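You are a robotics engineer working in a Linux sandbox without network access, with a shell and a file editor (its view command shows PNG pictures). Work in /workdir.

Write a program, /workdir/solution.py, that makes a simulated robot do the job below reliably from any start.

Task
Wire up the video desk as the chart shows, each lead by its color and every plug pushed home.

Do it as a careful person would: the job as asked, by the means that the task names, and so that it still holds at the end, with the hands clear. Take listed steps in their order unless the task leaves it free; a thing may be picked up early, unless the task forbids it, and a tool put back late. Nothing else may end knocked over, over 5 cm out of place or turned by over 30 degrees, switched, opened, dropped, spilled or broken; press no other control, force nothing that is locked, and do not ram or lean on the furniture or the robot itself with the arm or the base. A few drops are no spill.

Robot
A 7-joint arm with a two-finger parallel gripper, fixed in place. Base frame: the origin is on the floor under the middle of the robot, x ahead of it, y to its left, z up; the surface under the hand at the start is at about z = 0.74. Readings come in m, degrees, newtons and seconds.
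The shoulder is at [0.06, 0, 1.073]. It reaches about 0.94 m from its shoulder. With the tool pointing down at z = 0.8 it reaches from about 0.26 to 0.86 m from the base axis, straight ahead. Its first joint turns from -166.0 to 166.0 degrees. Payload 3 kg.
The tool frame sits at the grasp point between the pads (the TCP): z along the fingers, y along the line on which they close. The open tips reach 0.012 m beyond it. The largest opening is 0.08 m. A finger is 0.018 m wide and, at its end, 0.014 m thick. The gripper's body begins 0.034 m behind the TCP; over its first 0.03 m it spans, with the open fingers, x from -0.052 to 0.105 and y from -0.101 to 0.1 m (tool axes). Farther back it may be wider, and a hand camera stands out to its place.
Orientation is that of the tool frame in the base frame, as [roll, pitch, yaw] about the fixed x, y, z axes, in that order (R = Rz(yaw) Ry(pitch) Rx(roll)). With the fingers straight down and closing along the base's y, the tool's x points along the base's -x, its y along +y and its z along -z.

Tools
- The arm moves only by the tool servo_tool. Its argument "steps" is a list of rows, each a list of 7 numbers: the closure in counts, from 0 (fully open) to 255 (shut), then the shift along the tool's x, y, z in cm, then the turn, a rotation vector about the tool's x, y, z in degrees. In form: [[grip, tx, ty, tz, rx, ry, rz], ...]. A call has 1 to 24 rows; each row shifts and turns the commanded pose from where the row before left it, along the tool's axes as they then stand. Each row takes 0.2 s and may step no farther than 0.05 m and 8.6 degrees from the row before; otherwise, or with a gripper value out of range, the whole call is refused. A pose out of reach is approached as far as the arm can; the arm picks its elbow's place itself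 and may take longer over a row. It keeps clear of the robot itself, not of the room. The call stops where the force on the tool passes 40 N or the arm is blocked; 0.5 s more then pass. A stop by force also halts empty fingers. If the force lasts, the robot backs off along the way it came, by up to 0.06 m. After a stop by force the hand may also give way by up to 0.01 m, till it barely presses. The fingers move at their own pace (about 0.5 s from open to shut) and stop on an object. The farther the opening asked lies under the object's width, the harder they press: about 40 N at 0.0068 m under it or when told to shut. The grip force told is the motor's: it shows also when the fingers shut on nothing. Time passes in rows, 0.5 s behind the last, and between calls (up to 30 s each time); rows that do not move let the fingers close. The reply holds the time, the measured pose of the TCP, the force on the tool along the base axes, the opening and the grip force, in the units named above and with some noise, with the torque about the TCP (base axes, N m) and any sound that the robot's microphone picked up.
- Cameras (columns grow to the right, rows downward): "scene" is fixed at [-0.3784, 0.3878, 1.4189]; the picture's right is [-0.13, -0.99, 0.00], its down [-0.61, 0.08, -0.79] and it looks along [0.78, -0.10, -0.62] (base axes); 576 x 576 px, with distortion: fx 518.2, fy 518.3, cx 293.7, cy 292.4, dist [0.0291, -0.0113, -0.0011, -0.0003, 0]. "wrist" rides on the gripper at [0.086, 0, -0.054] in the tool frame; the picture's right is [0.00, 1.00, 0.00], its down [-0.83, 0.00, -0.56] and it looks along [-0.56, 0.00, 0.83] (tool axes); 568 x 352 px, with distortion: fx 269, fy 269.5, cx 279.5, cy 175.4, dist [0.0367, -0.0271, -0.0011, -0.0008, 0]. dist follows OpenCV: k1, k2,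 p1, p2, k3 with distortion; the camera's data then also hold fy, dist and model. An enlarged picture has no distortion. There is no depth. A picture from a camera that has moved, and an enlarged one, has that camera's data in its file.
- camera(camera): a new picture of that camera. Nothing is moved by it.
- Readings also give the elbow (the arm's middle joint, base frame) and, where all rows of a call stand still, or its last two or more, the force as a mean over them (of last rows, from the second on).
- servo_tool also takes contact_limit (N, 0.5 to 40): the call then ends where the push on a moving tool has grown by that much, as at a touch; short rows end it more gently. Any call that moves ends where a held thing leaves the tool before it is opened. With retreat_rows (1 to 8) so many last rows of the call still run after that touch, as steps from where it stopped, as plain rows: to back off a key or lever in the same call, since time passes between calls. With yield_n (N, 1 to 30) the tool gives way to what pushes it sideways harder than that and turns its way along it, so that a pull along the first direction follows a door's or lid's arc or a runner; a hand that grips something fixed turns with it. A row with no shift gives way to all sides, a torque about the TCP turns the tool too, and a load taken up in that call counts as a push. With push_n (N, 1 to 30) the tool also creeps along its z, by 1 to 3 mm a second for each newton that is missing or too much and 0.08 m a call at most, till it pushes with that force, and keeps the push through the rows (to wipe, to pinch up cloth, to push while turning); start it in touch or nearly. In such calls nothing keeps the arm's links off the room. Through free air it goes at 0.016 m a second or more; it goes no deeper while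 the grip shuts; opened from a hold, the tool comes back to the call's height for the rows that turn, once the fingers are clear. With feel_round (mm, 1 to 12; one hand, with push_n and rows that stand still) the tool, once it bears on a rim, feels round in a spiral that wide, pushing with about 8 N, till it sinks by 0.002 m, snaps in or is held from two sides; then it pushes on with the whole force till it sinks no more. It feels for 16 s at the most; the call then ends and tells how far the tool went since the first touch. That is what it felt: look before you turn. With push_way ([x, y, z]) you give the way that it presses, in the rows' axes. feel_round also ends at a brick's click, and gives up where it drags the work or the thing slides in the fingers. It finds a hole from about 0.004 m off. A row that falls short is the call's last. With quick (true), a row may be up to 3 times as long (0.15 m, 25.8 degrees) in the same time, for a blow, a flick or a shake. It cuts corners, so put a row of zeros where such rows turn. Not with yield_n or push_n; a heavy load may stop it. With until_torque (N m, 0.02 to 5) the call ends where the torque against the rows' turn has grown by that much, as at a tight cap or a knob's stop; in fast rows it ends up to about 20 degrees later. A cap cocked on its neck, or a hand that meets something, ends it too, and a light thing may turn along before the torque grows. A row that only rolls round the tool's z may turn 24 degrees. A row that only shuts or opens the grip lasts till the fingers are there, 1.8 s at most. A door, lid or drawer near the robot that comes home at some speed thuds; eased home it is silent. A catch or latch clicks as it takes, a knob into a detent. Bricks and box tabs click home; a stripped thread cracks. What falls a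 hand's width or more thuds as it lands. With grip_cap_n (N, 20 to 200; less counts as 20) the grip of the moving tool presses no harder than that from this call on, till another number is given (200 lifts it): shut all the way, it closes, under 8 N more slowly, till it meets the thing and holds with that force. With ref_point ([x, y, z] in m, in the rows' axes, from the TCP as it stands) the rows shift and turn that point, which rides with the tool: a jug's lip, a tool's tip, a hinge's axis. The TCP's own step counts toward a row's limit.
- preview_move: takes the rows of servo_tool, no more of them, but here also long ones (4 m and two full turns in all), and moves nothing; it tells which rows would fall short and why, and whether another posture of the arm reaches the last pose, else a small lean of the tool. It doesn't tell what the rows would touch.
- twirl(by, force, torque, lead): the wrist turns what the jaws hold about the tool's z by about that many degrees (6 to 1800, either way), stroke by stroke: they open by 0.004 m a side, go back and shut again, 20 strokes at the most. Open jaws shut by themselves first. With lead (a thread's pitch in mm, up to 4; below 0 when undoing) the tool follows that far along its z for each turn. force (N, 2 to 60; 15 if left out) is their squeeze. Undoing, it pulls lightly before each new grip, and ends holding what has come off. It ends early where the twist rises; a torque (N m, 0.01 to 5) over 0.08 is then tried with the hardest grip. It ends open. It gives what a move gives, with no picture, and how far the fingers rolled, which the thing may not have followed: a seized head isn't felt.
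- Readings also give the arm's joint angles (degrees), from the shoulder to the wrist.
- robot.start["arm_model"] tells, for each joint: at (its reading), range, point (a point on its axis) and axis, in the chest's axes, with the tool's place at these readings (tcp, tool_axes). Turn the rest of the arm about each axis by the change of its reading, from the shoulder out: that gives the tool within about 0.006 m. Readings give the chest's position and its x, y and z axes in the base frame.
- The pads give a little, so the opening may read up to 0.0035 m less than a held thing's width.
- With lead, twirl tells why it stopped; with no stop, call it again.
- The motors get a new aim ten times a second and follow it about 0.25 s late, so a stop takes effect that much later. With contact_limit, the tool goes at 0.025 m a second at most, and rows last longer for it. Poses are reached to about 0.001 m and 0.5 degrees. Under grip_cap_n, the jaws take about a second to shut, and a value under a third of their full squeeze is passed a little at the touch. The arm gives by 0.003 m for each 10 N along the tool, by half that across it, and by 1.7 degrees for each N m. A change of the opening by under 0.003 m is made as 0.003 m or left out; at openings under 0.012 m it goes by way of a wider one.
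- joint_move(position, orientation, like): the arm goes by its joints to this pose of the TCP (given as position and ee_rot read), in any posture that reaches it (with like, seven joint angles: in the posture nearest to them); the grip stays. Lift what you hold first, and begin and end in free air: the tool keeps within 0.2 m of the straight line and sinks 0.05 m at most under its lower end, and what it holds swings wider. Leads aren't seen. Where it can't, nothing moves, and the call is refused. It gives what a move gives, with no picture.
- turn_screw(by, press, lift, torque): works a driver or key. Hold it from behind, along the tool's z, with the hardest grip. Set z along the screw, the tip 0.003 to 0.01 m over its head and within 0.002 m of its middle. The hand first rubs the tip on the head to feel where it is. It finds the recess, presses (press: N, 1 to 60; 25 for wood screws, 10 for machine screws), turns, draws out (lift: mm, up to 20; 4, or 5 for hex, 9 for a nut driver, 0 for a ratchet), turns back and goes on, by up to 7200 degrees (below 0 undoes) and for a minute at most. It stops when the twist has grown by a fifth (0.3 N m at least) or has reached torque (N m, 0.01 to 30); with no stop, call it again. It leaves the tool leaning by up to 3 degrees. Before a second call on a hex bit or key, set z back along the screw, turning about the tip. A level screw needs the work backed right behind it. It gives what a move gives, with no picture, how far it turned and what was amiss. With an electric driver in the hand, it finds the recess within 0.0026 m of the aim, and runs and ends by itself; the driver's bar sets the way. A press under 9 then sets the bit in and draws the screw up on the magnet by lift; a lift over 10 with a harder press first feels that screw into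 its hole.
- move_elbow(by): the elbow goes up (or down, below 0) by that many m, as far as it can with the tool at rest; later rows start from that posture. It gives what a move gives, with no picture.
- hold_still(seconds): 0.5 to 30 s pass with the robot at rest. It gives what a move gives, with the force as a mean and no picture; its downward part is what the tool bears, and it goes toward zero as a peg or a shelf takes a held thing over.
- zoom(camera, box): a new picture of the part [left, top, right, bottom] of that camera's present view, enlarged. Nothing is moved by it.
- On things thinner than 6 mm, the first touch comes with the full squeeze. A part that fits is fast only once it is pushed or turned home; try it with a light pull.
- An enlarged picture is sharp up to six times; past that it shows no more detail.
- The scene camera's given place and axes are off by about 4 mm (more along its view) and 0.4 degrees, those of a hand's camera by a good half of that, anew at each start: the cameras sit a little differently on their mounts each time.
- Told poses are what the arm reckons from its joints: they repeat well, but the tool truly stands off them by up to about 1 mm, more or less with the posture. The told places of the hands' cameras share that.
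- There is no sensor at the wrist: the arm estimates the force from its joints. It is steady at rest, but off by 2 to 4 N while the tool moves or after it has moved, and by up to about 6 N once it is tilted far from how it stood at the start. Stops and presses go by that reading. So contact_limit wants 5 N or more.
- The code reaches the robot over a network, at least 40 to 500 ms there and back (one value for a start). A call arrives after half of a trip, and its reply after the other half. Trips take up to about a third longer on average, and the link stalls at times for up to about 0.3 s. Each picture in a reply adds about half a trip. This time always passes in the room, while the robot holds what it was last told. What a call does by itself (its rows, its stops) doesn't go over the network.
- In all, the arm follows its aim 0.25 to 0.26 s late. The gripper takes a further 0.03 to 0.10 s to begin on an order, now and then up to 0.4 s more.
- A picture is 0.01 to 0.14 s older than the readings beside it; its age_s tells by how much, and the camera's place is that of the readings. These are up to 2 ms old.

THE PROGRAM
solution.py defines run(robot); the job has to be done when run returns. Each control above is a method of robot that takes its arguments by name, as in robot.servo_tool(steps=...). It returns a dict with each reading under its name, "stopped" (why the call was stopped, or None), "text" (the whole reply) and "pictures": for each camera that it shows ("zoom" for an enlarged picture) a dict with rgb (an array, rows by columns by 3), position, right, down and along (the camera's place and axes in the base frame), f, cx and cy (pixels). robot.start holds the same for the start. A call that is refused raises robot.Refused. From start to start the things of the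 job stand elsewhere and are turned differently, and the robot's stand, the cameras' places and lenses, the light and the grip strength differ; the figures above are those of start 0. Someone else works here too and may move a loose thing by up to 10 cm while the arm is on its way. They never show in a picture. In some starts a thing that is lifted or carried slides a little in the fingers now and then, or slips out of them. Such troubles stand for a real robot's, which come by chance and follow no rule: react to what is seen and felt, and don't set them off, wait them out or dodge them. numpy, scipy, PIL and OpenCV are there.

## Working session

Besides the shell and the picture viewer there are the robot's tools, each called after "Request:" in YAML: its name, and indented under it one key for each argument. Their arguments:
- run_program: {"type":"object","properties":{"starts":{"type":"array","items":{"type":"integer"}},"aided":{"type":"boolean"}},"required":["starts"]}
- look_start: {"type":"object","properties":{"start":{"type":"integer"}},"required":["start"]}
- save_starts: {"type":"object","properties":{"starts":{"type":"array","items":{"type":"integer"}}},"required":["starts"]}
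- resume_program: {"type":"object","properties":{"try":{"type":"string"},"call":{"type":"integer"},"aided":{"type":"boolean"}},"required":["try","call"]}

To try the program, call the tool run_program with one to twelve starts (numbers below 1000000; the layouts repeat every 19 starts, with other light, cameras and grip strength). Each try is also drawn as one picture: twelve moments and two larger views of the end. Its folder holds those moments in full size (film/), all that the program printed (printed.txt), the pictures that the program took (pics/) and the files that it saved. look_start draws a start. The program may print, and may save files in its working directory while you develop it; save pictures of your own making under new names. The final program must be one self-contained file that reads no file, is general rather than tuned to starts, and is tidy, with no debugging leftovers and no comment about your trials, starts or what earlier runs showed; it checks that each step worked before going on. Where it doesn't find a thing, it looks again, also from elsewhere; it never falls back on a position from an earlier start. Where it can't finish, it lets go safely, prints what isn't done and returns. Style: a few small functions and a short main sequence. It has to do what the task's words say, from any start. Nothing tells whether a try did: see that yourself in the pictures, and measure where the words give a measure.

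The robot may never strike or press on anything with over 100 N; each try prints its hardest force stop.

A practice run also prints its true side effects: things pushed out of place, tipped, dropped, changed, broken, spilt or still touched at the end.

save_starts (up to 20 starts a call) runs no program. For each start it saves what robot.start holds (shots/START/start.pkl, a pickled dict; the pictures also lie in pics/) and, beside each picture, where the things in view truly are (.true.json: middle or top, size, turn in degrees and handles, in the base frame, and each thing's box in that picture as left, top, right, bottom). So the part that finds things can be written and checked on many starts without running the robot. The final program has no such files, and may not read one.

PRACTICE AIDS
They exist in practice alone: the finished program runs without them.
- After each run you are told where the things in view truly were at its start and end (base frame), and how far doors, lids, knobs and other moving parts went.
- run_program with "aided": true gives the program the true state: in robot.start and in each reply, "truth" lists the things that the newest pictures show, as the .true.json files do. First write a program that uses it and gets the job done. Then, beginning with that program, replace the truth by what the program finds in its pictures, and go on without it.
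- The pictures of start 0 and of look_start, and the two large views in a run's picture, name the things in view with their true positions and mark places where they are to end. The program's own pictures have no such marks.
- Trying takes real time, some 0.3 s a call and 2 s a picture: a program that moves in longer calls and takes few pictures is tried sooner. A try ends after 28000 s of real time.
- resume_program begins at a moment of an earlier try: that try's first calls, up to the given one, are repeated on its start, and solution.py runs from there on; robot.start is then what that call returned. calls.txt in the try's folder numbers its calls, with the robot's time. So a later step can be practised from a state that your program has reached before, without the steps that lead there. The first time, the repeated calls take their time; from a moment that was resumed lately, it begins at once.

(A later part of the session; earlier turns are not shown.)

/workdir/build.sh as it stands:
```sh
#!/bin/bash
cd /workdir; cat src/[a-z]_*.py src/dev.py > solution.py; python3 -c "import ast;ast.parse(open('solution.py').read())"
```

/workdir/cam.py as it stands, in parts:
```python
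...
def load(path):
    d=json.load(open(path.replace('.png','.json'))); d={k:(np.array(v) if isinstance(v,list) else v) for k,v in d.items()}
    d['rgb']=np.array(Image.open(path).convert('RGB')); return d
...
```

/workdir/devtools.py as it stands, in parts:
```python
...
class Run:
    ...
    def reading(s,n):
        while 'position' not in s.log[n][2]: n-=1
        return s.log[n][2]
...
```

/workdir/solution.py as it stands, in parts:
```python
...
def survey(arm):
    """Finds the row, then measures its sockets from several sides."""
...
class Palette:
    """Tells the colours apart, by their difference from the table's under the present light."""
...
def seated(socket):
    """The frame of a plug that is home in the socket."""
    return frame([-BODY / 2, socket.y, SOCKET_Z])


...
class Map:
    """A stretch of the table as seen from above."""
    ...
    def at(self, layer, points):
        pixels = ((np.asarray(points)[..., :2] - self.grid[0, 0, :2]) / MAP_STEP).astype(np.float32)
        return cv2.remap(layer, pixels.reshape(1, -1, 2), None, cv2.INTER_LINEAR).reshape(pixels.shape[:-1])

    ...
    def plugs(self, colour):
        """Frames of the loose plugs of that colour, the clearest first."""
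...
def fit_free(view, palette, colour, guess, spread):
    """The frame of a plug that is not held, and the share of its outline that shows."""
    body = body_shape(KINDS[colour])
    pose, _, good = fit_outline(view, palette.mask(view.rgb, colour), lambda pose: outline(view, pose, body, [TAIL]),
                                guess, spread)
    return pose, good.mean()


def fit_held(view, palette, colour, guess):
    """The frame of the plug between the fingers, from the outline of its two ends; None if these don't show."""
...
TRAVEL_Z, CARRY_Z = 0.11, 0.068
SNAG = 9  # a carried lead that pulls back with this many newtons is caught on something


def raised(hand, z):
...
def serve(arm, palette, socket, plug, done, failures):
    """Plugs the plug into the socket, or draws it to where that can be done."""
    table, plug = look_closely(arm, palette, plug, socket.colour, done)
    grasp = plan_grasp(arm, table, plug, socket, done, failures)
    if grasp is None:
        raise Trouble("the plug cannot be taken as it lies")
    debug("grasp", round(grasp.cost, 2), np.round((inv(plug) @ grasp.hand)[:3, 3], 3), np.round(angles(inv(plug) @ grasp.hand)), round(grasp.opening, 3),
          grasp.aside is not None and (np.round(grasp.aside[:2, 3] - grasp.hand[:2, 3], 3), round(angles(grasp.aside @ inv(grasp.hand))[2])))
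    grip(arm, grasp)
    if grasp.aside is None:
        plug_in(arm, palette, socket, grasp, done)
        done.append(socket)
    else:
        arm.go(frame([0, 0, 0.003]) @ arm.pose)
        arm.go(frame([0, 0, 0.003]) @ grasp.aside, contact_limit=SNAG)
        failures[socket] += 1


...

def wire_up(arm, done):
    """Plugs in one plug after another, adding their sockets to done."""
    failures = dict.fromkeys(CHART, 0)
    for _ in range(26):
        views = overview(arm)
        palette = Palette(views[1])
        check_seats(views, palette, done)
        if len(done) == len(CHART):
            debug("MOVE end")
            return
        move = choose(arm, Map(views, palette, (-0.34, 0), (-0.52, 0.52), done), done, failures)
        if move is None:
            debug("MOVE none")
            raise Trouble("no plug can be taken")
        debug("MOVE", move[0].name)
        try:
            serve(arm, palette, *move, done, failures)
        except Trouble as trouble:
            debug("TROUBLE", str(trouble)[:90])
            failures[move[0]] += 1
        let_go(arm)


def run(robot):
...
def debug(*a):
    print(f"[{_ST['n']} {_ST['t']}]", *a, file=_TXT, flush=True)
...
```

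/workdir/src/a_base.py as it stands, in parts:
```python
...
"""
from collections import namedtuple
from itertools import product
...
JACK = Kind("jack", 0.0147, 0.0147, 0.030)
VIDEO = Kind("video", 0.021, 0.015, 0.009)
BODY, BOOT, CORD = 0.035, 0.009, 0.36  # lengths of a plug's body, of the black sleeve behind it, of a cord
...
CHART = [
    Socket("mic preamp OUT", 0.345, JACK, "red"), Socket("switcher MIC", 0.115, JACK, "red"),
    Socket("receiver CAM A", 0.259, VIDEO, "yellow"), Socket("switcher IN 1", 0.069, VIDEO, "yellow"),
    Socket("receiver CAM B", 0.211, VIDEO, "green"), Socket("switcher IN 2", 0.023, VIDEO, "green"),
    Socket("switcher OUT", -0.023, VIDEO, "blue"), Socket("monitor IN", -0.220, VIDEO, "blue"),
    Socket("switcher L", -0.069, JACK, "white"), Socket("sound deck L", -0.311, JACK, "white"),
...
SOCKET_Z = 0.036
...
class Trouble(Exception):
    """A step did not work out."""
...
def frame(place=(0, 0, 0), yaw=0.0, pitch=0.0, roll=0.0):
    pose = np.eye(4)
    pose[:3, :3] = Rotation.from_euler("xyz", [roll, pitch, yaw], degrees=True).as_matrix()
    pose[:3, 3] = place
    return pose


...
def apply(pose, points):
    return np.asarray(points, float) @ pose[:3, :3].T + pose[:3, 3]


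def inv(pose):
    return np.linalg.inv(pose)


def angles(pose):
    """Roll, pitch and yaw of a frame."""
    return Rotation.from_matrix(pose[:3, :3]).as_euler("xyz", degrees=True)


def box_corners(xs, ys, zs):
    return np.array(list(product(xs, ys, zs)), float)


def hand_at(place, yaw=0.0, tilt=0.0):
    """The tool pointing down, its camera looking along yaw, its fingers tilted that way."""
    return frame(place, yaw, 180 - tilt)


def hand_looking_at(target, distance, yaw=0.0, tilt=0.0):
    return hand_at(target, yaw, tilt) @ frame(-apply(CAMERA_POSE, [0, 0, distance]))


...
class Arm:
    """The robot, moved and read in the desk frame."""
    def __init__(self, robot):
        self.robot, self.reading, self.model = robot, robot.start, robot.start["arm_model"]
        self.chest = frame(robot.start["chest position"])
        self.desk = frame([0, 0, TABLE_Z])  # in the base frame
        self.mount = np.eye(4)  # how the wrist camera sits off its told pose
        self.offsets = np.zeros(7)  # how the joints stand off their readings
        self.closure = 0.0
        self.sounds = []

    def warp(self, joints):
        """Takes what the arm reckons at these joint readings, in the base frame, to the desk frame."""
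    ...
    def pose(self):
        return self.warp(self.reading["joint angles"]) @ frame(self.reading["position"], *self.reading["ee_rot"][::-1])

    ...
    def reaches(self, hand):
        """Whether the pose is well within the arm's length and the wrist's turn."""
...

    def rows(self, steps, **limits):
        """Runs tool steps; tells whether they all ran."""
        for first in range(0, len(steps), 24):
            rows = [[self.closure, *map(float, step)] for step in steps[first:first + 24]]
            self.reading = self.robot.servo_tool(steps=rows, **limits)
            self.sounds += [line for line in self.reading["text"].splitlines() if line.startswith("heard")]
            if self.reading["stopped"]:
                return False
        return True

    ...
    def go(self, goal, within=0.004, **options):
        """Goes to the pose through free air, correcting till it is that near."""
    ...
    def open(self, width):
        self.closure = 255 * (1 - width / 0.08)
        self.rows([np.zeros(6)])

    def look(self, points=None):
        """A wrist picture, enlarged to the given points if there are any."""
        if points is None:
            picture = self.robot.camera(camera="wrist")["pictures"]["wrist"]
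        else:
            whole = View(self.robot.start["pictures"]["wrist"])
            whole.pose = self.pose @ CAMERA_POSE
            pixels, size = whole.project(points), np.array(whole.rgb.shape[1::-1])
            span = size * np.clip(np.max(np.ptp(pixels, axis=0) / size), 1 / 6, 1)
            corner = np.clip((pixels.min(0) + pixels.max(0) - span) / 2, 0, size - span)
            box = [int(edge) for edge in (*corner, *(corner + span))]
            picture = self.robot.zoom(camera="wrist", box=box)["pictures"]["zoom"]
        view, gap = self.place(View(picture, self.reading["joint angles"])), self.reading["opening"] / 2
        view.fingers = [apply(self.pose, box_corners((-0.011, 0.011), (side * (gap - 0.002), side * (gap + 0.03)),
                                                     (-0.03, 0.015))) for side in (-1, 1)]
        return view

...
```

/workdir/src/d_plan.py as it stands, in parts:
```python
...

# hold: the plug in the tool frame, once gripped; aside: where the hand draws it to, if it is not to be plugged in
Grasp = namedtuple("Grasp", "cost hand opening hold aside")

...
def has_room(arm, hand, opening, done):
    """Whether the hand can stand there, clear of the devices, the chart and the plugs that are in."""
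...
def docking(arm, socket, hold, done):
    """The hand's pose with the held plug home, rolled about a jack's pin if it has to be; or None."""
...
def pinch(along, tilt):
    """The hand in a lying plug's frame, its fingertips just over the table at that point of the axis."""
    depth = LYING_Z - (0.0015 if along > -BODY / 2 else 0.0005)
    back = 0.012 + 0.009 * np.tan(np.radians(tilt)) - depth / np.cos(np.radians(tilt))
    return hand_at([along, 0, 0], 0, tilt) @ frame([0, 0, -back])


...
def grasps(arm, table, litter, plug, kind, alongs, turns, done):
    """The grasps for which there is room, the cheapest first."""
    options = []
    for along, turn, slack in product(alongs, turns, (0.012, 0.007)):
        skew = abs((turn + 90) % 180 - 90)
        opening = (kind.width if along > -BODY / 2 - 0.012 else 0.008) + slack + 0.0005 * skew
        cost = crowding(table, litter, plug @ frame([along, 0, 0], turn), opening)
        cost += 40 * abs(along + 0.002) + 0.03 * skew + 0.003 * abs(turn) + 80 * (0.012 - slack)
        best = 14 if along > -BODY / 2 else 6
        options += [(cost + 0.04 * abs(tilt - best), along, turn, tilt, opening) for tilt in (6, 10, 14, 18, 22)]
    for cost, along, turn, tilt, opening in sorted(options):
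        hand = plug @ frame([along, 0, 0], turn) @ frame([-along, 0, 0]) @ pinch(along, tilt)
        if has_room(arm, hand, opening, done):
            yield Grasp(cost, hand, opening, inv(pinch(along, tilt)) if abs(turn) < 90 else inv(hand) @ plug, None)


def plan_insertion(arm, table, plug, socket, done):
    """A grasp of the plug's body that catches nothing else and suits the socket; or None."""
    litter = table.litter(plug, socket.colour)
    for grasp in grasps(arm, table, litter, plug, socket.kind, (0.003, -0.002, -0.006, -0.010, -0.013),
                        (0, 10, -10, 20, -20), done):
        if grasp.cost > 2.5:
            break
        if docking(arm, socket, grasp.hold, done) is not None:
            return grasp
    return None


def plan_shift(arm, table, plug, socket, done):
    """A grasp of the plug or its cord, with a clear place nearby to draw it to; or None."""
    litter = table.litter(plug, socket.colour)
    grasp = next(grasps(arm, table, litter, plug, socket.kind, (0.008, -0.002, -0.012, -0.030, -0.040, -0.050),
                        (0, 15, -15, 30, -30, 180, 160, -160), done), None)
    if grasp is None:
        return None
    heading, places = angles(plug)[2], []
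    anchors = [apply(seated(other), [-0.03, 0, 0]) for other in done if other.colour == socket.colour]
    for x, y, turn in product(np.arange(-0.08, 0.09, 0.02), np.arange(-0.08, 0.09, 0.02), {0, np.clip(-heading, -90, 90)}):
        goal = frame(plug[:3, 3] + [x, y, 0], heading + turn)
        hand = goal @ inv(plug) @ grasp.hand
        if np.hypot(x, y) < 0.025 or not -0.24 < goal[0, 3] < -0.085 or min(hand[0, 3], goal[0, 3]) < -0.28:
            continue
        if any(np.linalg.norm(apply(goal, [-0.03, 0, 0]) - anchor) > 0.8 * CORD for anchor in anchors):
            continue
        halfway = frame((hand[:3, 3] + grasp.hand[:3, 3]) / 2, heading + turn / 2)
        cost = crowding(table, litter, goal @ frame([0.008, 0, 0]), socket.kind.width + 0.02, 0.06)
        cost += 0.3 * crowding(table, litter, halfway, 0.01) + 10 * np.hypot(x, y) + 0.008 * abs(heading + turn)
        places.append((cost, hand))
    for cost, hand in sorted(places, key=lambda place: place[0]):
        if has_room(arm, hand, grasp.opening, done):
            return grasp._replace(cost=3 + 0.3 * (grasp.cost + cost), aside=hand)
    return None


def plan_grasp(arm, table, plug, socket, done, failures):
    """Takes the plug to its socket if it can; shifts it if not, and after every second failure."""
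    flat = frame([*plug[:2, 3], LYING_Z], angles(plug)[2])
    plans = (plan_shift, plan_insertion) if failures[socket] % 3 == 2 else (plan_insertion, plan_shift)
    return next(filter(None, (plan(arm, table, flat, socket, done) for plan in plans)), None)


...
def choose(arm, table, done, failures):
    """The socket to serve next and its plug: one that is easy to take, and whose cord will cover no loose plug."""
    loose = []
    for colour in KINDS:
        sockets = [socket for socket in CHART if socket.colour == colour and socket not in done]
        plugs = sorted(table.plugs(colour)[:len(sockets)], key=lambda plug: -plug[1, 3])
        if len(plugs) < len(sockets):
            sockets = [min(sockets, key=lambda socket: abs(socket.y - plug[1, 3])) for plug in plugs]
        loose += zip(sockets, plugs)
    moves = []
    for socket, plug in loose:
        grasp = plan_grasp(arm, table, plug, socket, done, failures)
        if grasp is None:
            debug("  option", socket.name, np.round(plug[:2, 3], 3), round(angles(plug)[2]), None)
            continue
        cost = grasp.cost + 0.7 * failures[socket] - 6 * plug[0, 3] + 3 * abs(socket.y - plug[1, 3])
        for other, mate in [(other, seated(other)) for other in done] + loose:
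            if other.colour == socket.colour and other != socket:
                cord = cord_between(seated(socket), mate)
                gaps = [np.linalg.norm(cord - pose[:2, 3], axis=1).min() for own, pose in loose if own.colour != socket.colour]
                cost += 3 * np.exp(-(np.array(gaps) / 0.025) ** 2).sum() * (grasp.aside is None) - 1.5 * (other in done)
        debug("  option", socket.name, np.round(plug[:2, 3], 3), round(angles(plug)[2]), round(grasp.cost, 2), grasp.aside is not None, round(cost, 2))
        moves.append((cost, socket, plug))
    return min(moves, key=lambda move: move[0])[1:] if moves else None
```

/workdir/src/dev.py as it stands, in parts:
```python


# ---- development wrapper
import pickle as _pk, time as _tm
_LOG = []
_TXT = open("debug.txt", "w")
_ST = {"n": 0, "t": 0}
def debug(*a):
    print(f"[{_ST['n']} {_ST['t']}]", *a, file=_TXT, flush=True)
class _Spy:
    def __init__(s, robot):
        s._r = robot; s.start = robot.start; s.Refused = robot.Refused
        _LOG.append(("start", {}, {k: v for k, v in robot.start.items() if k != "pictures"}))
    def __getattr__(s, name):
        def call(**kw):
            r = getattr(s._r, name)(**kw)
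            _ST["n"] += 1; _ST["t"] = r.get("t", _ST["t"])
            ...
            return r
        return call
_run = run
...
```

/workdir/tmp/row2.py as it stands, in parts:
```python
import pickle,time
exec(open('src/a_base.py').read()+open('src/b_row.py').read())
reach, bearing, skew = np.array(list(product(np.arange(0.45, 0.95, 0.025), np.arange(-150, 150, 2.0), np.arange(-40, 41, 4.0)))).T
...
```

```bash
cd /workdir; cat devtools.py summ.py tmp/t1.py mkres.py; ls runs/012_start5 runs/012_start5/*/ | head -80; cat runs/012_start5/debug.txt 2>/dev/null || find runs/012_start5 -name debug.txt | xargs cat
```

```text
import pickle,glob,json,os,sys
from PIL import Image
import numpy as np, cv2
def source(upto='z'):
    return ''.join(open(f).read() for f in sorted(glob.glob('src/[a-z]_*.py')) if os.path.basename(f)[0]<=upto)
def debug(*a): print(*a)
def picture(run,n):
    f=[x for x in glob.glob(f'{run}/pics/{n:03d}_*.png')][0]
    d=json.load(open(f[:-4]+'.json')); d['rgb']=np.array(Image.open(f).convert('RGB')); return d
def numbers(run): return sorted(int(os.path.basename(f).split('_')[0]) for f in glob.glob(f'{run}/pics/*.png'))
def grid(ims,cols,out='tmp/a.png'):
    h=max(i.shape[0] for i in ims);w=max(i.shape[1] for i in ims)
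    M=np.zeros((h*((len(ims)+cols-1)//cols),w*cols,3),np.uint8)
    for k,i in enumerate(ims):
        if i.ndim==2: i=np.dstack([i]*3)
        M[h*(k//cols):h*(k//cols)+i.shape[0],w*(k%cols):w*(k%cols)+i.shape[1]]=i
    Image.fromarray(M).save(out)
class Run:
    def __init__(s,run):
        s.dir=glob.glob(f'runs/{run}*')[0] if not os.path.isdir(run) else run
        s.log=pickle.load(open(s.dir+'/log.pkl','rb'))
        files=[f for f in sorted(glob.glob(s.dir+'/pics/*.png'),key=lambda f:int(os.path.basename(f).split('_')[0])) if not os.path.basename(f).startswith('000')]
        calls=[i for i,e in enumerate(s.log) if i and e[3]]
        s.file=dict(zip(calls,files)) if len(calls)==len(files) else print('mismatch',len(calls),len(files))
        s.text=open(s.dir+'/debug.txt').read().splitlines()
        for l in s.text:
            if '] desk ' in l:
                s.deskv=[float(v) for v in l.split('] desk ')[1].split()]
    def rgb(s,n): return np.array(Image.open(s.file[n]).convert('RGB'))
    def pic(s,n):
        d=dict(list(s.log[n][3].values())[0]); d['rgb']=s.rgb(n); return d
    def reading(s,n):
        while 'position' not in s.log[n][2]: n-=1
        return s.log[n][2]
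    def lines(s,key): return [(int(l[1:].split()[0]),l) for l in s.text if l.startswith('[') and key in l]
    def sounds(s): return [(i,l) for i,e in enumerate(s.log) for l in e[2].get('text','').splitlines() if l.startswith('heard')]
    def show(s,ns,cols=4,scale=0.7,out='tmp/a.png'):
        ims=[]
        for n in ns:
            im=cv2.resize(s.rgb(n),None,fx=scale,fy=scale,interpolation=cv2.INTER_AREA); cv2.putText(im,str(n),(4,16),0,0.55,(255,255,0),1); ims.append(im)
        grid(ims,cols,out)
def load_src():
    g={'debug':lambda *a:None}; exec(source(),g); return g
def arm_of(g,r,n):
    class R: start=r.log[0][2]
    arm=g['Arm'](R); arm.desk=g['frame'](r.deskv[:3],r.deskv[3]); arm.reading=r.reading(n)
    if len(r.deskv)>4: arm.mount=g['nudge'](r.deskv[4:10])
    if len(r.deskv)>10: arm.offsets=np.array(r.deskv[10:17])
    return arm
def view_of(g,r,n):
    arm=arm_of(g,r,n); v=arm.place(g['View'](r.pic(n),arm.reading['joint angles']))
    v.hand=arm.pose; gap=arm.reading['opening']/2
    v.fingers=[g['apply'](v.hand,g['box_corners']((-0.011,0.011),(s*(gap-0.002),s*(gap+0.03)),(-0.03,0.015))) for s in (-1,1)]
    return v
def topview(g,r,ns,step=0.001):
    vs=[view_of(g,r,n) for n in ns]
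    y,x=np.meshgrid(np.arange(0.47,-0.47,-step),np.arange(0.02,-0.34,-step)); G=np.dstack([x,y,0*x+0.0075])
    out=np.zeros(G.shape,np.uint8); best=np.full(x.shape,9.)
    for v in vs:
        d=np.linalg.norm(G-v.pose[:3,3],axis=-1); im=v.sample(G); ok=(d<best)&(im.max(-1)>0); out[ok]=im[ok]; best[ok]=d[ok]
    return out
def overviews(r):
    res=[]
    for n,l in r.lines('MOVE'):
        res.append((n,l.split('MOVE')[1],[k for k in r.file if k<=n][-3:]))
    return res
def story(r,which=None,cols=3,step=0.0017,out='tmp/a.png'):
    g=load_src(); ims=[]
    for i,(n,name,ns) in enumerate(overviews(r)):
        if which is None or i in which:
            im=topview(g,r,ns,step); cv2.putText(im,f'{i} c{n} {name}',(4,im.shape[0]-5),0,0.5,(255,255,0),1); ims.append(im)
    grid(ims,cols,out)
import sys
from devtools import *
for d in sorted(glob.glob(f'runs/{sys.argv[1]}*')):
    r=Run(d); print('==',d, 'moves',len(r.lines('MOVE')),'t',r.reading(len(r.log)-1)['t'], open(d+'/printed.txt').read().strip()[-150:])
    ev=[(n,l.split('] ',1)[1]) for k in ('TROUBLE','OUT ') for n,l in r.lines('] '+k)]+[(n,l) for n,l in r.sounds() if 'snap' not in l]
    ev+=[(n,'SHIFT '+l.split('grasp ')[1].replace('array','')) for n,l in r.lines('] grasp') if not l.endswith('False')]
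    mv=r.lines('MOVE')
    for n,l in sorted(ev):
        k=max([i for i,(m,_) in enumerate(mv) if m<=n] or [0]); print(f'  {k} c{n} {mv[k][1].split("MOVE ")[1] if mv else ""}:',l[:130])
    print('  inserts',len(r.lines('] probe')),'snaps',sum('snap' in l for n,l in r.sounds()))
def run(robot):
    arm = Arm(robot); done=[]
    survey(arm)
    debug("desk", *arm.desk[:3, 3], angles(arm.desk)[2], *arm.mount[:3, 3], *Rotation.from_matrix(arm.mount[:3, :3]).as_rotvec(degrees=True), *arm.offsets)
    views = overview(arm); palette = Palette(views[1])
    table = Map(views, palette, (-0.34, 0), (-0.52, 0.52), done)
    for colour, along in (("red",-0.024),("white",-0.030),("orange",-0.038),("blue",-0.048)):
        plug = table.plugs(colour)[0]
        t, plug = look_closely(arm, palette, plug, colour, done)
        plug = frame([*plug[:2, 3], LYING_Z], angles(plug)[2])
        hand = plug @ pinch(along, 6)
        def pic(): arm.look(apply(arm.pose, box_corners((-0.04,0.04),(-0.04,0.04),(-0.01,0.03))))
        try: grip(arm, Grasp(0, hand, 0.022, None, None))
        except Trouble as e: debug("T", e)
        pic()
        arm.go(frame([0,0,0.003]) @ arm.pose)
        arm.go(frame([-0.03,0.03,0]) @ arm.pose, contact_limit=9)
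        debug("moved", arm.reading["opening"]); pic()
        let_go(arm); arm.open(0.08)
        look_closely(arm, palette, frame([-0.03,0.03,0]) @ plug, colour, done)
"""usage: mkres.py RUN CALL body.py  -> solution.py for resume_program; body defines test(arm, robot, done)"""
import sys
from devtools import *
r=Run(sys.argv[1]); n=int(sys.argv[2]); s0=r.log[0][2]
w=json.load(open(r.dir+'/pics/000_wrist.json'))
w={k:w[k] for k in ('position','right','down','along','f','fy','cx','cy','dist')}
clo=[e[1]['steps'][-1][0] for e in r.log[1:n+1] if e[0]=='servo_tool'][-1]
pre=f'''
def run(robot):
    now = robot.start
    robot.start = dict({ {k:s0[k] for k in ('chest position','arm_model','position','ee_rot')}!r}, pictures={{"wrist": dict({w!r}, rgb=np.zeros((352,568,3),np.uint8))}})
    arm = Arm(robot); arm.reading = {{k: v for k, v in {r.reading(n)!r}.items()}} if "position" not in now else now
    arm.desk = frame({r.deskv[:3]}, {r.deskv[3]}); arm.mount = nudge({r.deskv[4:10] or [0]*6}); arm.closure = {clo}; arm.offsets = np.array({r.deskv[10:17] or [0]*7})
    debug("desk", *{r.deskv})
    test(arm, robot)
'''
open('solution.py','w').write(source()+open(sys.argv[3]).read()+pre+open('src/dev.py').read())
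runs/012_start5:
calls.txt
debug.txt
film
film.png
log.pkl
pics
printed.txt
solution.py

runs/012_start5/film/:
00_0s.png
01_7s.png
02_21s.png
03_39s.png
04_50s.png
05_63s.png
06_76s.png
07_89s.png
08_102s.png
09_115s.png
10_128s.png
11_142s.png

runs/012_start5/pics/:
000_scene.json
000_scene.png
000_wrist.json
000_wrist.png
001_scene.json
001_scene.png
003_wrist.json
003_wrist.png
006_zoom.json
006_zoom.png
008_zoom.json
008_zoom.png
010_zoom.json
010_zoom.png
013_zoom.json
013_zoom.png
015_zoom.json
015_zoom.png
017_zoom.json
017_zoom.png
020_zoom.json
020_zoom.png
022_zoom.json
022_zoom.png
024_zoom.json
024_zoom.png
027_zoom.json
027_zoom.png
029_zoom.json
029_zoom.png
031_zoom.json
031_zoom.png
035_zoom.json
035_zoom.png
038_zoom.json
038_zoom.png
040_zoom.json
040_zoom.png
043_zoom.json
043_zoom.png
050_zoom.json
050_zoom.png
054_zoom.json
054_zoom.png
060_zoom.json
060_zoom.png
063_zoom.json
063_zoom.png
070_zoom.json
070_zoom.png
074_zoom.json
074_zoom.png
080_zoom.json
080_zoom.png
082_zoom.json
[27 33.2] calib 40 [-7.41 -9.17  0.02  0.36 -0.26 -1.71  4.27 -0.12  0.01 -0.14  0.   -0.09 -0.55 -0.   -0.19  0.22 -0.04] [0.16 0.26 0.41]
[27 33.2] calib 42 [ 0.36  0.42  0.1   0.04  0.53 -1.65  4.74 -0.11 -0.15 -0.21 -0.   -0.09 -0.53 -0.01 -0.17  0.2  -0.03] [0.12 0.23 0.25]
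[27 33.2] desk 0.6500323076041433 0.4012738821278723 0.7401028804461739 44.520603802204604 0.0005306640852230859 -0.0016548233570452796 0.004737842533307055 -0.11470382933937884 -0.1472020498128937 -0.21357711840836668 -1.4294196633755044e-05 -0.08779666375752296 -0.5316506624363752 -0.012166703681659357 -0.16615851454777908 0.19894492090324684 -0.027433259868826523
[36 50.3] hover [-0.136   0.3879  0.0075] [ 0.   0.  13.2] 0.91
[41 58.7] closed 0.0133 [0.7, 0.4, 0.7] [-0.     -0.0001  0.0001]
[44 62.8] moved 0.0133
[50 69.8] hover [-0.1644  0.4191  0.0075] [ 0.   0.  23.1] 0.91
[52 76.0] hover [-0.0644 -0.2343  0.0076] [ 0.   0.  35.9] 0.97
[57 84.6] closed 0.0061 [0.2, 0.0, 1.7] [ 0.0005 -0.     -0.0004]
[60 88.7] moved 0.0061
[66 95.3] hover [-0.0932 -0.2047  0.0076] [ 0.1  0.  46.1] 0.93
[68 98.0] hover [-0.1759 -0.3177  0.0075] [ -0.    0.  -25.6] 0.88
[73 106.9] closed 0.003 [0.3, 2.5, 6.1] [0.0013 0.0008 0.0031]
[76 111.0] moved 0.003
[82 117.4] hover [-0.2046 -0.2886  0.0075] [  0.1  -0.  -23.1] 0.95
[84 121.0] hover [-0.0283 -0.0201  0.0074] [  0.2   0.  -27.2] 0.73
[90 131.2] closed 0.0029 [0.9, 1.3, 0.3] [-0.0005  0.0005  0.0001]
[93 135.2] moved 0.0029
[99 141.7] hover [-0.0566  0.0099  0.0075] [  0.   -0.  -25.5] 0.84
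```

```bash
cd /workdir; python3 -c "
from devtools import *
import collections
c=collections.Counter()
for d in sorted(glob.glob('runs/*')):
    try: L=pickle.load(open(d+'/log.pkl','rb'))
    except Exception as e: continue
    for e in L:
        for l in e[2].get('text','').splitlines():
            if l.startswith('heard'): c[(e[0],l)]+=1
print(c)
r=Run('011_start0'); print(r.log[5][2]['text']); print([ (e[0],list(e[2].keys())) for e in r.log[1:8]])
print(set(e[2].get('stopped') for e in r.log))
for s in range(19):
    S=pickle.load(open(f'shots/{s}/start.pkl','rb')); print(s,S['chest position'],np.round(S['chest axes'],3).tolist())
"; ls -la --time-style=full-iso runs/; cat runs/011_start0/printed.txt | tail -5; cat shots/0/pics/000_scene.true.json | head -c 2500
```

```text
Counter({('servo_tool', 'heard: snap'): 27, ('servo_tool', 'heard: thud'): 6, ('servo_tool', 'heard: pop'): 4})
2.28 times; it has an f, cx and cy of its own
[('camera', ['stopped', 'text', 'taken', 'truth']), ('servo_tool', ['stopped', 'text', 't', 'position', 'ee_rot', 'contact_force', 'torque', 'opening', 'grip_force', 'joint angles', 'elbow', "joints allow a turn about the tool's z of", 'chest position', 'chest axes', 'truth']), ('camera', ['stopped', 'text', 'taken', 'truth']), ('servo_tool', ['stopped', 'text', 't', 'position', 'ee_rot', 'contact_force', 'torque', 'opening', 'grip_force', 'joint angles', 'elbow', "joints allow a turn about the tool's z of", 'chest position', 'chest axes', 'truth']), ('zoom', ['stopped', 'text', '2.28 times; it has an f, cx and cy of its own', 'truth']), ('servo_tool', ['stopped', 'text', 't', 'position', 'ee_rot', 'contact_force', 'torque', 'opening', 'grip_force', 'joint angles', 'elbow', "joints allow a turn about the tool's z of", 'chest position', 'chest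 axes', 'truth']), ('zoom', ['stopped', 'text', '2.32 times; it has an f, cx and cy of its own', 'truth'])]
{None, "stopped in row 2: the force on the tool changed by as much as was asked; the commanded pose now lies on the row's line, as far along as the tool got", "stopped in row 5: the force on the tool changed by as much as was asked; the commanded pose now lies on the row's line, as far along as the tool got", 'stopped in row 4: the force on the tool passed its limit at 40 N (the readings are from after the stop); the commanded pose is now the measured one', "stopped in row 7: the force on the tool changed by as much as was asked; the commanded pose now lies on the row's line, as far along as the tool got"}
0 [-0.0, 0.0001, 1.0728] [[1.0, 0.0, 0.0], [0.0, 1.0, 0.0], [0.0, 0.0, 1.0]]
1 [0.0001, 0.0, 1.0729] [[1.0, 0.0, 0.0], [-0.0, 1.0, 0.0], [0.0, 0.0, 1.0]]
2 [-0.0, -0.0002, 1.0731] [[1.0, 0.0, 0.0], [0.0, 1.0, 0.0], [0.0, 0.0, 1.0]]
3 [0.0001, 0.0002, 1.0729] [[1.0, 0.0, 0.0], [0.0, 1.0, 0.0], [0.0, 0.0, 1.0]]
4 [0.0001, -0.0001, 1.0731] [[1.0, 0.0, 0.0], [0.0, 1.0, 0.0], [0.0, 0.0, 1.0]]
5 [-0.0001, 0.0, 1.0729] [[1.0, 0.0, 0.0], [0.0, 1.0, 0.0], [0.0, 0.0, 1.0]]
6 [-0.0001, 0.0, 1.073] [[1.0, 0.0, 0.0], [0.0, 1.0, 0.0], [0.0, 0.0, 1.0]]
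7 [0.0001, -0.0002, 1.0731] [[1.0, 0.0, 0.0], [0.0, 1.0, 0.0], [0.0, 0.0, 1.0]]
8 [0.0, -0.0, 1.0731] [[1.0, 0.0, 0.0], [0.0, 1.0, 0.0], [0.0, 0.0, 1.0]]
9 [0.0, 0.0001, 1.073] [[1.0, 0.0, 0.0], [-0.0, 1.0, 0.0], [0.0, 0.0, 1.0]]
10 [0.0, 0.0, 1.0729] [[1.0, 0.0, 0.0], [0.0, 1.0, 0.0], [0.0, 0.0, 1.0]]
11 [0.0, -0.0, 1.0731] [[1.0, 0.0, 0.0], [0.0, 1.0, 0.0], [0.0, 0.0, 1.0]]
12 [-0.0001, 0.0002, 1.0731] [[1.0, 0.0, 0.0], [0.0, 1.0, 0.0], [0.0, 0.0, 1.0]]
13 [0.0002, 0.0002, 1.073] [[1.0, 0.0, 0.0], [0.0, 1.0, 0.0], [0.0, 0.0, 1.0]]
14 [0.0001, -0.0, 1.073] [[1.0, 0.0, 0.0], [0.0, 1.0, 0.0], [0.0, 0.0, 1.0]]
15 [-0.0, 0.0, 1.0731] [[1.0, 0.0, 0.0], [0.0, 1.0, 0.0], [0.0, 0.0, 1.0]]
16 [-0.0, 0.0001, 1.0729] [[1.0, 0.0, 0.0], [0.0, 1.0, 0.0], [0.0, 0.0, 1.0]]
17 [-0.0001, 0.0, 1.0729] [[1.0, 0.0, 0.0], [0.0, 1.0, 0.0], [0.0, 0.0, 1.0]]
18 [0.0, 0.0002, 1.073] [[1.0, 0.0, 0.0], [0.0, 1.0, 0.0], [0.0, 0.0, 1.0]]
total 64
drwxr-xr-x 16 agent agent 4096 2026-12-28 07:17:29.945259208 +0000 .
drwxr-xr-x  8 agent agent 4096 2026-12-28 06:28:12.457134466 +0000 ..
drwxr-xr-x  3 agent agent 4096 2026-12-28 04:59:58.228911164 +0000 002_start9
drwxr-xr-x  4 agent agent 4096 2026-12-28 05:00:16.464911933 +0000 003_start9
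drwxr-xr-x  4 agent agent 4096 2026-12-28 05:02:21.164917193 +0000 004_start9
drwxr-xr-x  4 agent agent 4096 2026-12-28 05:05:40.748925611 +0000 005_start9
drwxr-xr-x  4 agent agent 4096 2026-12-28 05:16:08.804952101 +0000 006_start9
drwxr-xr-x  4 agent agent 4096 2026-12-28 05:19:42.896961131 +0000 007_start14
drwxr-xr-x  4 agent agent 4096 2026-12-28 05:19:43.916961174 +0000 007_start15
drwxr-xr-x  4 agent agent 4096 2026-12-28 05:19:44.160961185 +0000 007_start4
drwxr-xr-x  4 agent agent 4096 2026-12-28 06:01:44.773067500 +0000 008_start0
drwxr-xr-x  3 agent agent 4096 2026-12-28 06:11:59.973093448 +0000 009_start0
drwxr-xr-x  4 agent agent 4096 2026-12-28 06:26:22.269129818 +0000 010_start0
drwxr-xr-x  4 agent agent 4096 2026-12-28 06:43:21.761172819 +0000 011_start0
drwxr-xr-x  4 agent agent 4096 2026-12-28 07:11:48.977244826 +0000 011_start5
drwxr-xr-x  4 agent agent 4096 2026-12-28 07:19:23.197263984 +0000 012_start5
Not plugged in: switcher MIC, monitor IN, switcher R
{"time_s": 0.0, "things": [{"name": "red lead", "centre": [0.047, 0.44, 0.743], "corners": [[-0.015, 0.418, 0.741], [0.029, 0.375, 0.741], [0.131, 0.483, 0.747], [0.083, 0.527, 0.747]], "top_z": 0.747, "box": [158, 438, 269, 531]}, {"name": "red jack plug", "centre": [0.106, 0.553, 0.747], "size": [0.015, 0.015, 0.074], "yaw": -43.0, "tilt": 90, "foot_top_z": [0.74, 0.755], "box": [124, 445, 160, 473]}, {"name": "red jack plug", "centre": [0.154, 0.509, 0.747], "size": [0.015, 0.015, 0.074], "yaw": -43.0, "tilt": 90, "foot_top_z": [0.74, 0.755], "box": [156, 416, 192, 442]}, {"name": "yellow lead", "centre": [0.169, 0.433, 0.743], "corners": [[0.118, 0.386, 0.742], [0.264, 0.431, 0.747], [0.242, 0.493, 0.747], [0.107, 0.447, 0.742]], "top_z": 0.747, "box": [185, 372, 260, 456]}, {"name": "yellow video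 plug", "centre": [0.266, 0.501, 0.747], "size": [0.021, 0.015, 0.053], "yaw": -71.0, "tilt": 90, "foot_top_z": [0.74, 0.755], "box": [173, 364, 190, 386]}, {"name": "yellow video plug", "centre": [0.287, 0.439, 0.747], "size": [0.021, 0.015, 0.053], "yaw": -71.0, "tilt": 90, "foot_top_z": [0.74, 0.755], "box": [209, 352, 226, 374]}, {"name": "green lead", "centre": [0.284, 0.355, 0.743], "corners": [[0.235, 0.308, 0.742], [0.379, 0.356, 0.747], [0.355, 0.417, 0.747], [0.217, 0.364, 0.742]], "top_z": 0.747, "box": [228, 325, 297, 392]}, {"name": "green video plug", "centre": [0.378, 0.426, 0.747], "size": [0.021, 0.015, 0.053], "yaw": -69.0, "tilt": 90, "foot_top_z": [0.74, 0.755], "box": [216, 318, 232, 337]}, {"name": "green video plug", "centre": [0.401, 0.364, 0.747], "size": [0.021, 0.015, 0.053], "yaw": -69.0, "tilt": 90, "foot_top_z": [0.74, 0.755], "box": [247, 309, 263, 326]}, {"name": "blue lead", "centre": [0.368, 0.274, 0.743], "corners": [[0.318, 0.231, 0.742], [0.463, 0.268, 0.747], [0.444, 0.331, 0.747], [0.3, 0.282, 0.742]], "top_z": 0.747, "box": [269, 294, 332, 354]}, {"name": "blue video plug", "centre": [0.467, 0.338, 0.747], "size": [0.021, 0.015, 0.053], "yaw": -73.0, "tilt": 90, "foot_top_z": [0.74, 0.755], "box": [258, 288, 273, 305]}, {"name": "blue video plug", "centre": [0.486, 0.275, 0.747], "size": [0.021, 0.015, 0.053], "yaw": -73.0, "tilt": 90, "foot_top_z": [0.74, 0.755], "box": [286, 279, 302, 295]}, {"name": "white lead", "centre": [0.449, 0.076, 0.743], "corners": [[0.414, 0.018, 0.742], [0.541, 0.1, 0.747], [0.503, 0.154, 0.747], [0.382, 0.068, 0.742]], "top_z": 0.747, "box": [350, 266, 425, 314]}, {"name": "white jack plug"
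```

```bash
cd /workdir; python3 - <<'EOF'
import re
def sub(path, old, new):
    s=open(path).read(); assert s.count(old)==1, (path, old, s.count(old)); open(path,'w').write(s.replace(old,new))

a='src/a_base.py'
sub(a,'''        self.sounds = []

''','''        self.heard = Counter()

''')
sub(a,'from collections import namedtuple','from collections import Counter, namedtuple')
sub(a,'''    def rows(self, steps, **limits):''','''    def listen(self, reply):
        """Counts the sounds that a reply tells of, and hands it on."""
        for line in reply["text"].splitlines():
            if line.startswith("heard"):
                self.heard.update(sound for sound in ("snap", "pop") if sound in line)
        return reply

    def rows(self, steps, **limits):''')
sub(a,'''            self.reading = self.robot.servo_tool(steps=rows, **limits)
            self.sounds += [line for line in self.reading["text"].splitlines() if line.startswith("heard")]
''','''            self.reading = self.listen(self.robot.servo_tool(steps=rows, **limits))
''')
sub(a,'''self.robot.camera(camera="wrist")["pictures"]''','''self.listen(self.robot.camera(camera="wrist"))["pictures"]''')
sub(a,'''self.robot.zoom(camera="wrist", box=box)["pictures"]''','''self.listen(self.robot.zoom(camera="wrist", box=box))["pictures"]''')

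d='src/d_plan.py'
sub(d,'''# hold: the plug in the tool frame, once gripped; aside: where the hand draws it to, if it is not to be plugged in
Grasp = namedtuple("Grasp", "cost hand opening hold aside")''','''# hold: the plug in the tool frame, once gripped; aside: where the hand draws it to before it lifts it or lets go
Grasp = namedtuple("Grasp", "cost hand opening hold aside plug_in")''')
sub(d,'''inv(hand) @ plug, None)''','''inv(hand) @ plug, None, False)''')
sub(d,'''        if docking(arm, socket, grasp.hold, done) is not None:
            return grasp
    return None
''','''        if docking(arm, socket, grasp.hold, done) is not None:
            return grasp._replace(aside=drawn_back(arm, table, litter, grasp, socket.kind, done), plug_in=True)
    return None
''')
sub(d,'''def plan_insertion(''','''def drawn_back(arm, table, litter, grasp, kind, done):
    """The hand's pose with the gripped plug drawn out from under whatever lies across its front."""
    plug, tip = grasp.hand @ grasp.hold, BODY / 2 + kind.nose
    xs = np.arange(0, tip + 0.006, 0.002)
    x, y = np.meshgrid(xs, np.arange(-0.02, 0.021, 0.002))
    crossed = xs[table.at(litter, apply(plug, np.dstack([x, y, 0 * x]))).sum(0) > 1.5]
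    back = tip + 0.008 - min(crossed, default=tip - 0.007)
    hands = (plug @ frame([tip - back, 0, 0.002], pitch=pitch) @ frame([-tip, 0, 0]) @ inv(grasp.hold)
             for pitch in (300 * back, 0))
    return next((hand for hand in hands if has_room(arm, hand, kind.width, done)), frame([0, 0, 0.005]) @ grasp.hand)


def plan_insertion(''')
sub(d,'''aside=hand)''','''aside=frame([0, 0, 0.003]) @ hand)''')
sub(d,'''* (grasp.aside is None) -''','''* grasp.plug_in -''')
sub(d,'''grasp.aside is not None, round(cost, 2))''','''grasp.plug_in, round(cost, 2))''')
EOF
cat > src/e_work.py <<'EOF'
# ---------------------------------------------------------------- handling a plug

TRAVEL_Z, CARRY_Z = 0.11, 0.068
SNAG = 9  # a carried lead that pulls back with this many newtons is caught on something


def raised(hand, z):
    return frame([0, 0, z - hand[2, 3]]) @ hand


def overview(arm, angle):
    """Pictures of the whole table in front of the devices, from one of several angles."""
    arm.open(0.08)
    x, aside, tilt = ((-0.16, 0, -15), (-0.20, 0.05, -5), (-0.13, -0.05, -22))[angle % 3]
    views = []
    for y in (-0.3, 0, 0.3)[::-1 if arm.pose[1, 3] > 0 else 1]:
        hand = hand_at([x, y + aside, 0.22], tilt=tilt)
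        arm.go(hand if arm.reaches(hand) else hand_at([-0.18, 0.9 * y, 0.22], tilt=-10))
        views.append(arm.look(box_corners((-0.33, 0), (y - 0.17, y + 0.17), [0])))
    return views


def look_closely(arm, palette, plug, colour, done):
    """A map round the plug and the plug's frame, from as straight above as the arm can look."""
    x, y = plug[:2, 3]
    stands = (hand_looking_at([min(x, -0.06), y, 0], 0.23, 0, tilt) for tilt in (-22, -12, -2, 8, 18))
    arm.go(next((hand for hand in stands if has_room(arm, hand, 0.08, done)), hand_at([-0.16, y, 0.22])))
    view = arm.look(box_corners((x - 0.1, x + 0.08), (y - 0.12, y + 0.12), [0]))
    table = Map([view], palette, (x - 0.14, x + 0.14), (y - 0.14, y + 0.14), done)
    near = [pose for pose in table.plugs(colour) if np.linalg.norm(pose[:3, 3] - plug[:3, 3]) < 0.025]
    if not near:
        raise Trouble("the plug is no longer there")
    plug, share = fit_free(view, palette, colour, near[0], [0.005, 0.005, 0.0002, 0.3, 0.3, 10])
    debug("hover", np.round(plug[:3, 3], 4), np.round(angles(plug), 1), round(share, 2))
    return table, plug


def holds(arm, kind):
    return arm.closure == 255 and abs(arm.reading["opening"] + 0.001 - kind.width) < 0.002


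def grip(arm, hand, opening):
    """Comes down on the pose with the fingers that far open, and shuts them."""
    arm.open(opening)
    arm.go(raised(hand, max(TRAVEL_Z, arm.pose[2, 3] - 0.03)))
    arm.go(raised(hand, hand[2, 3] + 0.03), within=0.001)
    if not arm.line(hand, stride=0.005, contact_limit=8) and arm.pose[2, 3] > hand[2, 3] + 0.003:
        raise Trouble("the fingers met something")
    arm.open(0)
    debug("closed", arm.reading["opening"], arm.reading["contact_force"], np.round(arm.pose[:3, 3] - hand[:3, 3], 4))


def let_go(arm):
    """Opens the fingers a little and lifts the hand clear."""
    arm.open(min(arm.reading["opening"] + 0.01, 0.08))
    arm.line(raised(arm.pose, max(arm.pose[2, 3], TRAVEL_Z)))


def measure_hold(arm, palette, socket, hold):
    """The plug's frame in the tool frame, seen with the table behind it."""
    stands = [hand_at([x, socket.y + aside, CARRY_Z], tilt=tilt)
              for x, tilt in ((-0.115, -12), (-0.15, -2)) for aside in (0, 0.02, -0.02)]
    for hand in list(filter(arm.reaches, stands))[:3]:
        arm.go(hand, contact_limit=SNAG)
        if not holds(arm, socket.kind):
            raise Trouble("the plug is not rightly in the fingers")
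        view = arm.look(apply(arm.pose @ hold, box_corners((-0.025, 0.05), (-0.022, 0.022), (-0.016, 0.02))))
        plug = fit_held(view, palette, socket.colour, arm.pose @ hold)
        if plug is not None:
            seen = inv(hold) @ inv(arm.pose) @ plug
            debug("hold", np.round(seen[:3, 3] * 1000, 1), np.round(angles(seen), 1), arm.reading["opening"])
            return hold @ frame(seen[:3, 3] * [1, 0, 1], pitch=angles(seen)[1])
    raise Trouble("the plug is not seen in the fingers")


def press(arm, gap):
    """Pushes the held plug on by the gap, then ever harder till it snaps home or the arm stops."""
    step, snaps = [*(0.2 * arm.pose[0, :3]), 0, 0, 0], arm.heard["snap"]
    for count in (int(gap / 0.002) + 2, 2, 2, 1, 1, 1, 1):
        ran = arm.rows([step] * count + [np.zeros(6)])
        debug("press", np.round(arm.pose[:3, 3], 4), np.round(arm.desk[:3, :3].T @ arm.reading["contact_force"], 1), arm.heard["snap"] - snaps, ran)
        if not ran or arm.heard["snap"] > snaps:
            return


def insert(arm, kind, dock):
    """Feeds the plug in and presses it home, or else draws it back; tells which."""
    def short_of(gap):
        return frame([-gap, 0, 0]) @ dock

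    snaps = arm.heard["snap"]
    arm.go(short_of(kind.nose + 0.005), within=0.0005, contact_limit=SNAG)
    arm.line(short_of(kind.nose - 0.012 if kind is JACK else -0.002), stride=0.002, contact_limit=8 if kind is JACK else 20)
    gap = dock[0, 3] - arm.pose[0, 3]
    debug("probe", np.round(arm.pose[:3, 3] - dock[:3, 3], 4), bool(arm.reading["stopped"]), arm.heard["snap"] - snaps)
    if arm.heard["snap"] == snaps and (kind is VIDEO or gap < kind.nose - 0.006):
        press(arm, gap)
    if arm.heard["snap"] == snaps:
        arm.go(short_of(kind.nose + 0.015), stride=0.005)
    return arm.heard["snap"] > snaps


def plug_in(arm, palette, socket, grasp, done):
    """Takes the gripped plug to the socket, looking at it anew after each miss; lays it back if it won't go in."""
    hold = grasp.hold
    try:
        arm.go(raised(grasp.aside, CARRY_Z), contact_limit=SNAG)
        for higher in (0, 0, 0.002, -0.002):
            hold = measure_hold(arm, palette, socket, hold)
            dock = docking(arm, socket, hold, done)
            if dock is None:
                raise Trouble("the plug sits badly in the fingers")
            if insert(arm, socket.kind, frame([0, 0, higher]) @ dock):
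                return
        raise Trouble("the plug does not go in")
    except Trouble:
        if arm.reading["opening"] > 0.001:
            rest = frame([*grasp.aside[:2, 3] - grasp.hand[:2, 3], 0]) @ grasp.hand
            arm.line(raised(arm.pose, CARRY_Z), contact_limit=2 * SNAG)
            arm.line(raised(rest, CARRY_Z), contact_limit=2 * SNAG)
            arm.line(raised(arm.pose, rest[2, 3]), stride=0.005, contact_limit=7)
        raise


def serve(arm, palette, socket, plug, done, failures):
    """Plugs the plug into the socket, or draws it to where that can be done."""
    table, plug = look_closely(arm, palette, plug, socket.colour, done)
    grasp = plan_grasp(arm, table, plug, socket, done, failures)
    if grasp is None:
        raise Trouble("the plug cannot be taken as it lies")
    debug("grasp", round(grasp.cost, 2), np.round((inv(plug) @ grasp.hand)[:3, 3], 3), np.round(angles(inv(plug) @ grasp.hand)), round(grasp.opening, 3),
          np.round(grasp.aside[:2, 3] - grasp.hand[:2, 3], 3), round(angles(grasp.aside @ inv(grasp.hand))[2]), grasp.plug_in)
    grip(arm, grasp.hand, grasp.opening)
    if grasp.plug_in and not holds(arm, socket.kind):
        raise Trouble("the fingers did not close on the plug alone")
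    arm.go(frame([0, 0, 0.002]) @ arm.pose)
    arm.go(grasp.aside, contact_limit=SNAG)
    if grasp.plug_in:
        plug_in(arm, palette, socket, grasp, done)
        done.append(socket)
    else:
        failures[socket] += 1


# ---------------------------------------------------------------- the job

def measure_gap(arm, palette, socket, done):
    """How far the socket's plug stands out of home; None if none shows there."""
    stands = [hand_looking_at([-0.025, socket.y, SOCKET_Z], 0.21, yaw, tilt)
              for yaw, tilt in ((0, -12), (25, 5), (-25, 5), (0, 15))]
    for hand in [hand for hand in stands if has_room(arm, hand, 0.08, done)]:
        arm.go(hand)
        view = arm.look(apply(seated(socket), box_corners((-0.06, 0.025), (-0.03, 0.03), [0])))
        plug, share = max((fit_free(view, palette, socket.colour, frame([-gap, 0, 0]) @ seated(socket),
                                    [0.01, 0.001, 0.0002, 0.3, 0.3, 0.3]) for gap in np.arange(0, socket.kind.nose, 0.006)),
                          key=lambda fit: fit[1])
        debug("  seat", socket.name, np.round((plug - seated(socket))[:3, 3] * 1000, 1), round(share, 2))
        if share > 0.6:
            return -BODY / 2 - plug[0, 3]
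    return None


def inspect(arm, palette, done):
    """Looks at each plug that went in: presses those that stand out, and strikes empty sockets off the list.

    Tells whether all was in order.
    """
    arm.heard["pop"], in_order = 0, True
    for socket in sorted(done, key=lambda socket: socket.y * arm.pose[1, 3], reverse=True):
        arm.open(0.08)
        gap = measure_gap(arm, palette, socket, done)
        if gap is not None and gap < 0.002:
            continue
        debug("OUT", socket.name, gap)
        in_order = False
        done.remove(socket)
        dock = gap and docking(arm, socket, inv(pinch(-0.004, 14)), done)
        if dock is not None:
            grip(arm, frame([-gap, 0, 0]) @ dock, socket.kind.width + 0.012)
            press(arm, gap)
            let_go(arm)
            done.append(socket)
    return in_order


def wire_up(arm, done):
    """Plugs in one plug after another, keeping their sockets in done."""
    failures, setbacks = dict.fromkeys(CHART, 0), 0
    palette = Palette(arm.look())
    while setbacks < 12:
        try:
            if len(done) == len(CHART) or arm.heard["pop"]:
                if not inspect(arm, palette, done):
                    raise Trouble("a plug had come out")
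                if len(done) == len(CHART):
                    return
            views = overview(arm, setbacks)
            palette = Palette(views[1])
            move = choose(arm, Map(views, palette, (-0.34, 0), (-0.52, 0.52), done), done, failures)
            debug("MOVE", move and move[0].name)
            if move is None:
                raise Trouble("no plug can be taken")
            socket, plug = move
            try:
                serve(arm, palette, socket, plug, done, failures)
            finally:
                failures[socket] += socket not in done
                setbacks += 0.5 * (socket not in done)
        except Trouble as trouble:
            debug("TROUBLE", str(trouble)[:90])
            setbacks += 0.5
        let_go(arm)


def run(robot):
    arm, done = Arm(robot), []
    try:
        survey(arm)
        debug("desk", *arm.desk[:3, 3], angles(arm.desk)[2], *arm.mount[:3, 3], *Rotation.from_matrix(arm.mount[:3, :3]).as_rotvec(degrees=True), *arm.offsets)
        wire_up(arm, done)
    except Trouble as trouble:
        print(trouble)
        let_go(arm)
    missing = [socket.name for socket in CHART if socket not in done]
    print("Not plugged in: " + ", ".join(missing) if missing else "All plugs are home.")


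EOF
python3 - <<'EOF'
def sub(path, old, new):
    s=open(path).read(); assert s.count(old)==1, (path, old, s.count(old)); open(path,'w').write(s.replace(old,new))
e='/workdir/src/e_work.py'
s=open(e).read()
i=s.index('def wire_up'); j=s.index('def run(robot)')
s=s[:i]+'''def wire_up(arm, done):
    """Plugs in one plug after another, keeping their sockets in done."""
    failures = Counter()
    for _ in range(MOVES):
        socket = None
        try:
            views = overview(arm, sum(failures.values()))
            palette = Palette(views[1])
            if len(done) == len(CHART) or arm.heard["pop"]:
                debug("MOVE inspect")
                if inspect(arm, palette, done) and len(done) == len(CHART):
                    return
                continue
            socket, plug = choose(arm, Map(views, palette, (-0.34, 0), (-0.52, 0.52), done), done, failures)
            debug("MOVE", socket.name)
            serve(arm, palette, socket, plug, done, failures)
        except Trouble as trouble:
            debug("TROUBLE", str(trouble)[:90])
        failures[socket] += socket not in done
        let_go(arm)


'''+s[j:]
s=s.replace('''        done.append(socket)
    else:
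        failures[socket] += 1
''','''        done.append(socket)
''').replace('''is caught on something
''','''is caught on something
MOVES = 26
''')
open(e,'w').write(s)
sub('/workdir/src/d_plan.py','''    return min(moves, key=lambda move: move[0])[1:] if moves else None''','''    if not moves:
        debug("MOVE none")
        raise Trouble("no plug can be taken")
    return min(moves, key=lambda move: move[0])[1:]''')
sub('/workdir/summ.py',"if not l.endswith('False')","if l.endswith('False')")
EOF
./build.sh; python3 -c "import ast;ast.parse(open('solution.py').read())"; python3 -m pyflakes solution.py 2>/dev/null | head
```

```text
(no output)
```

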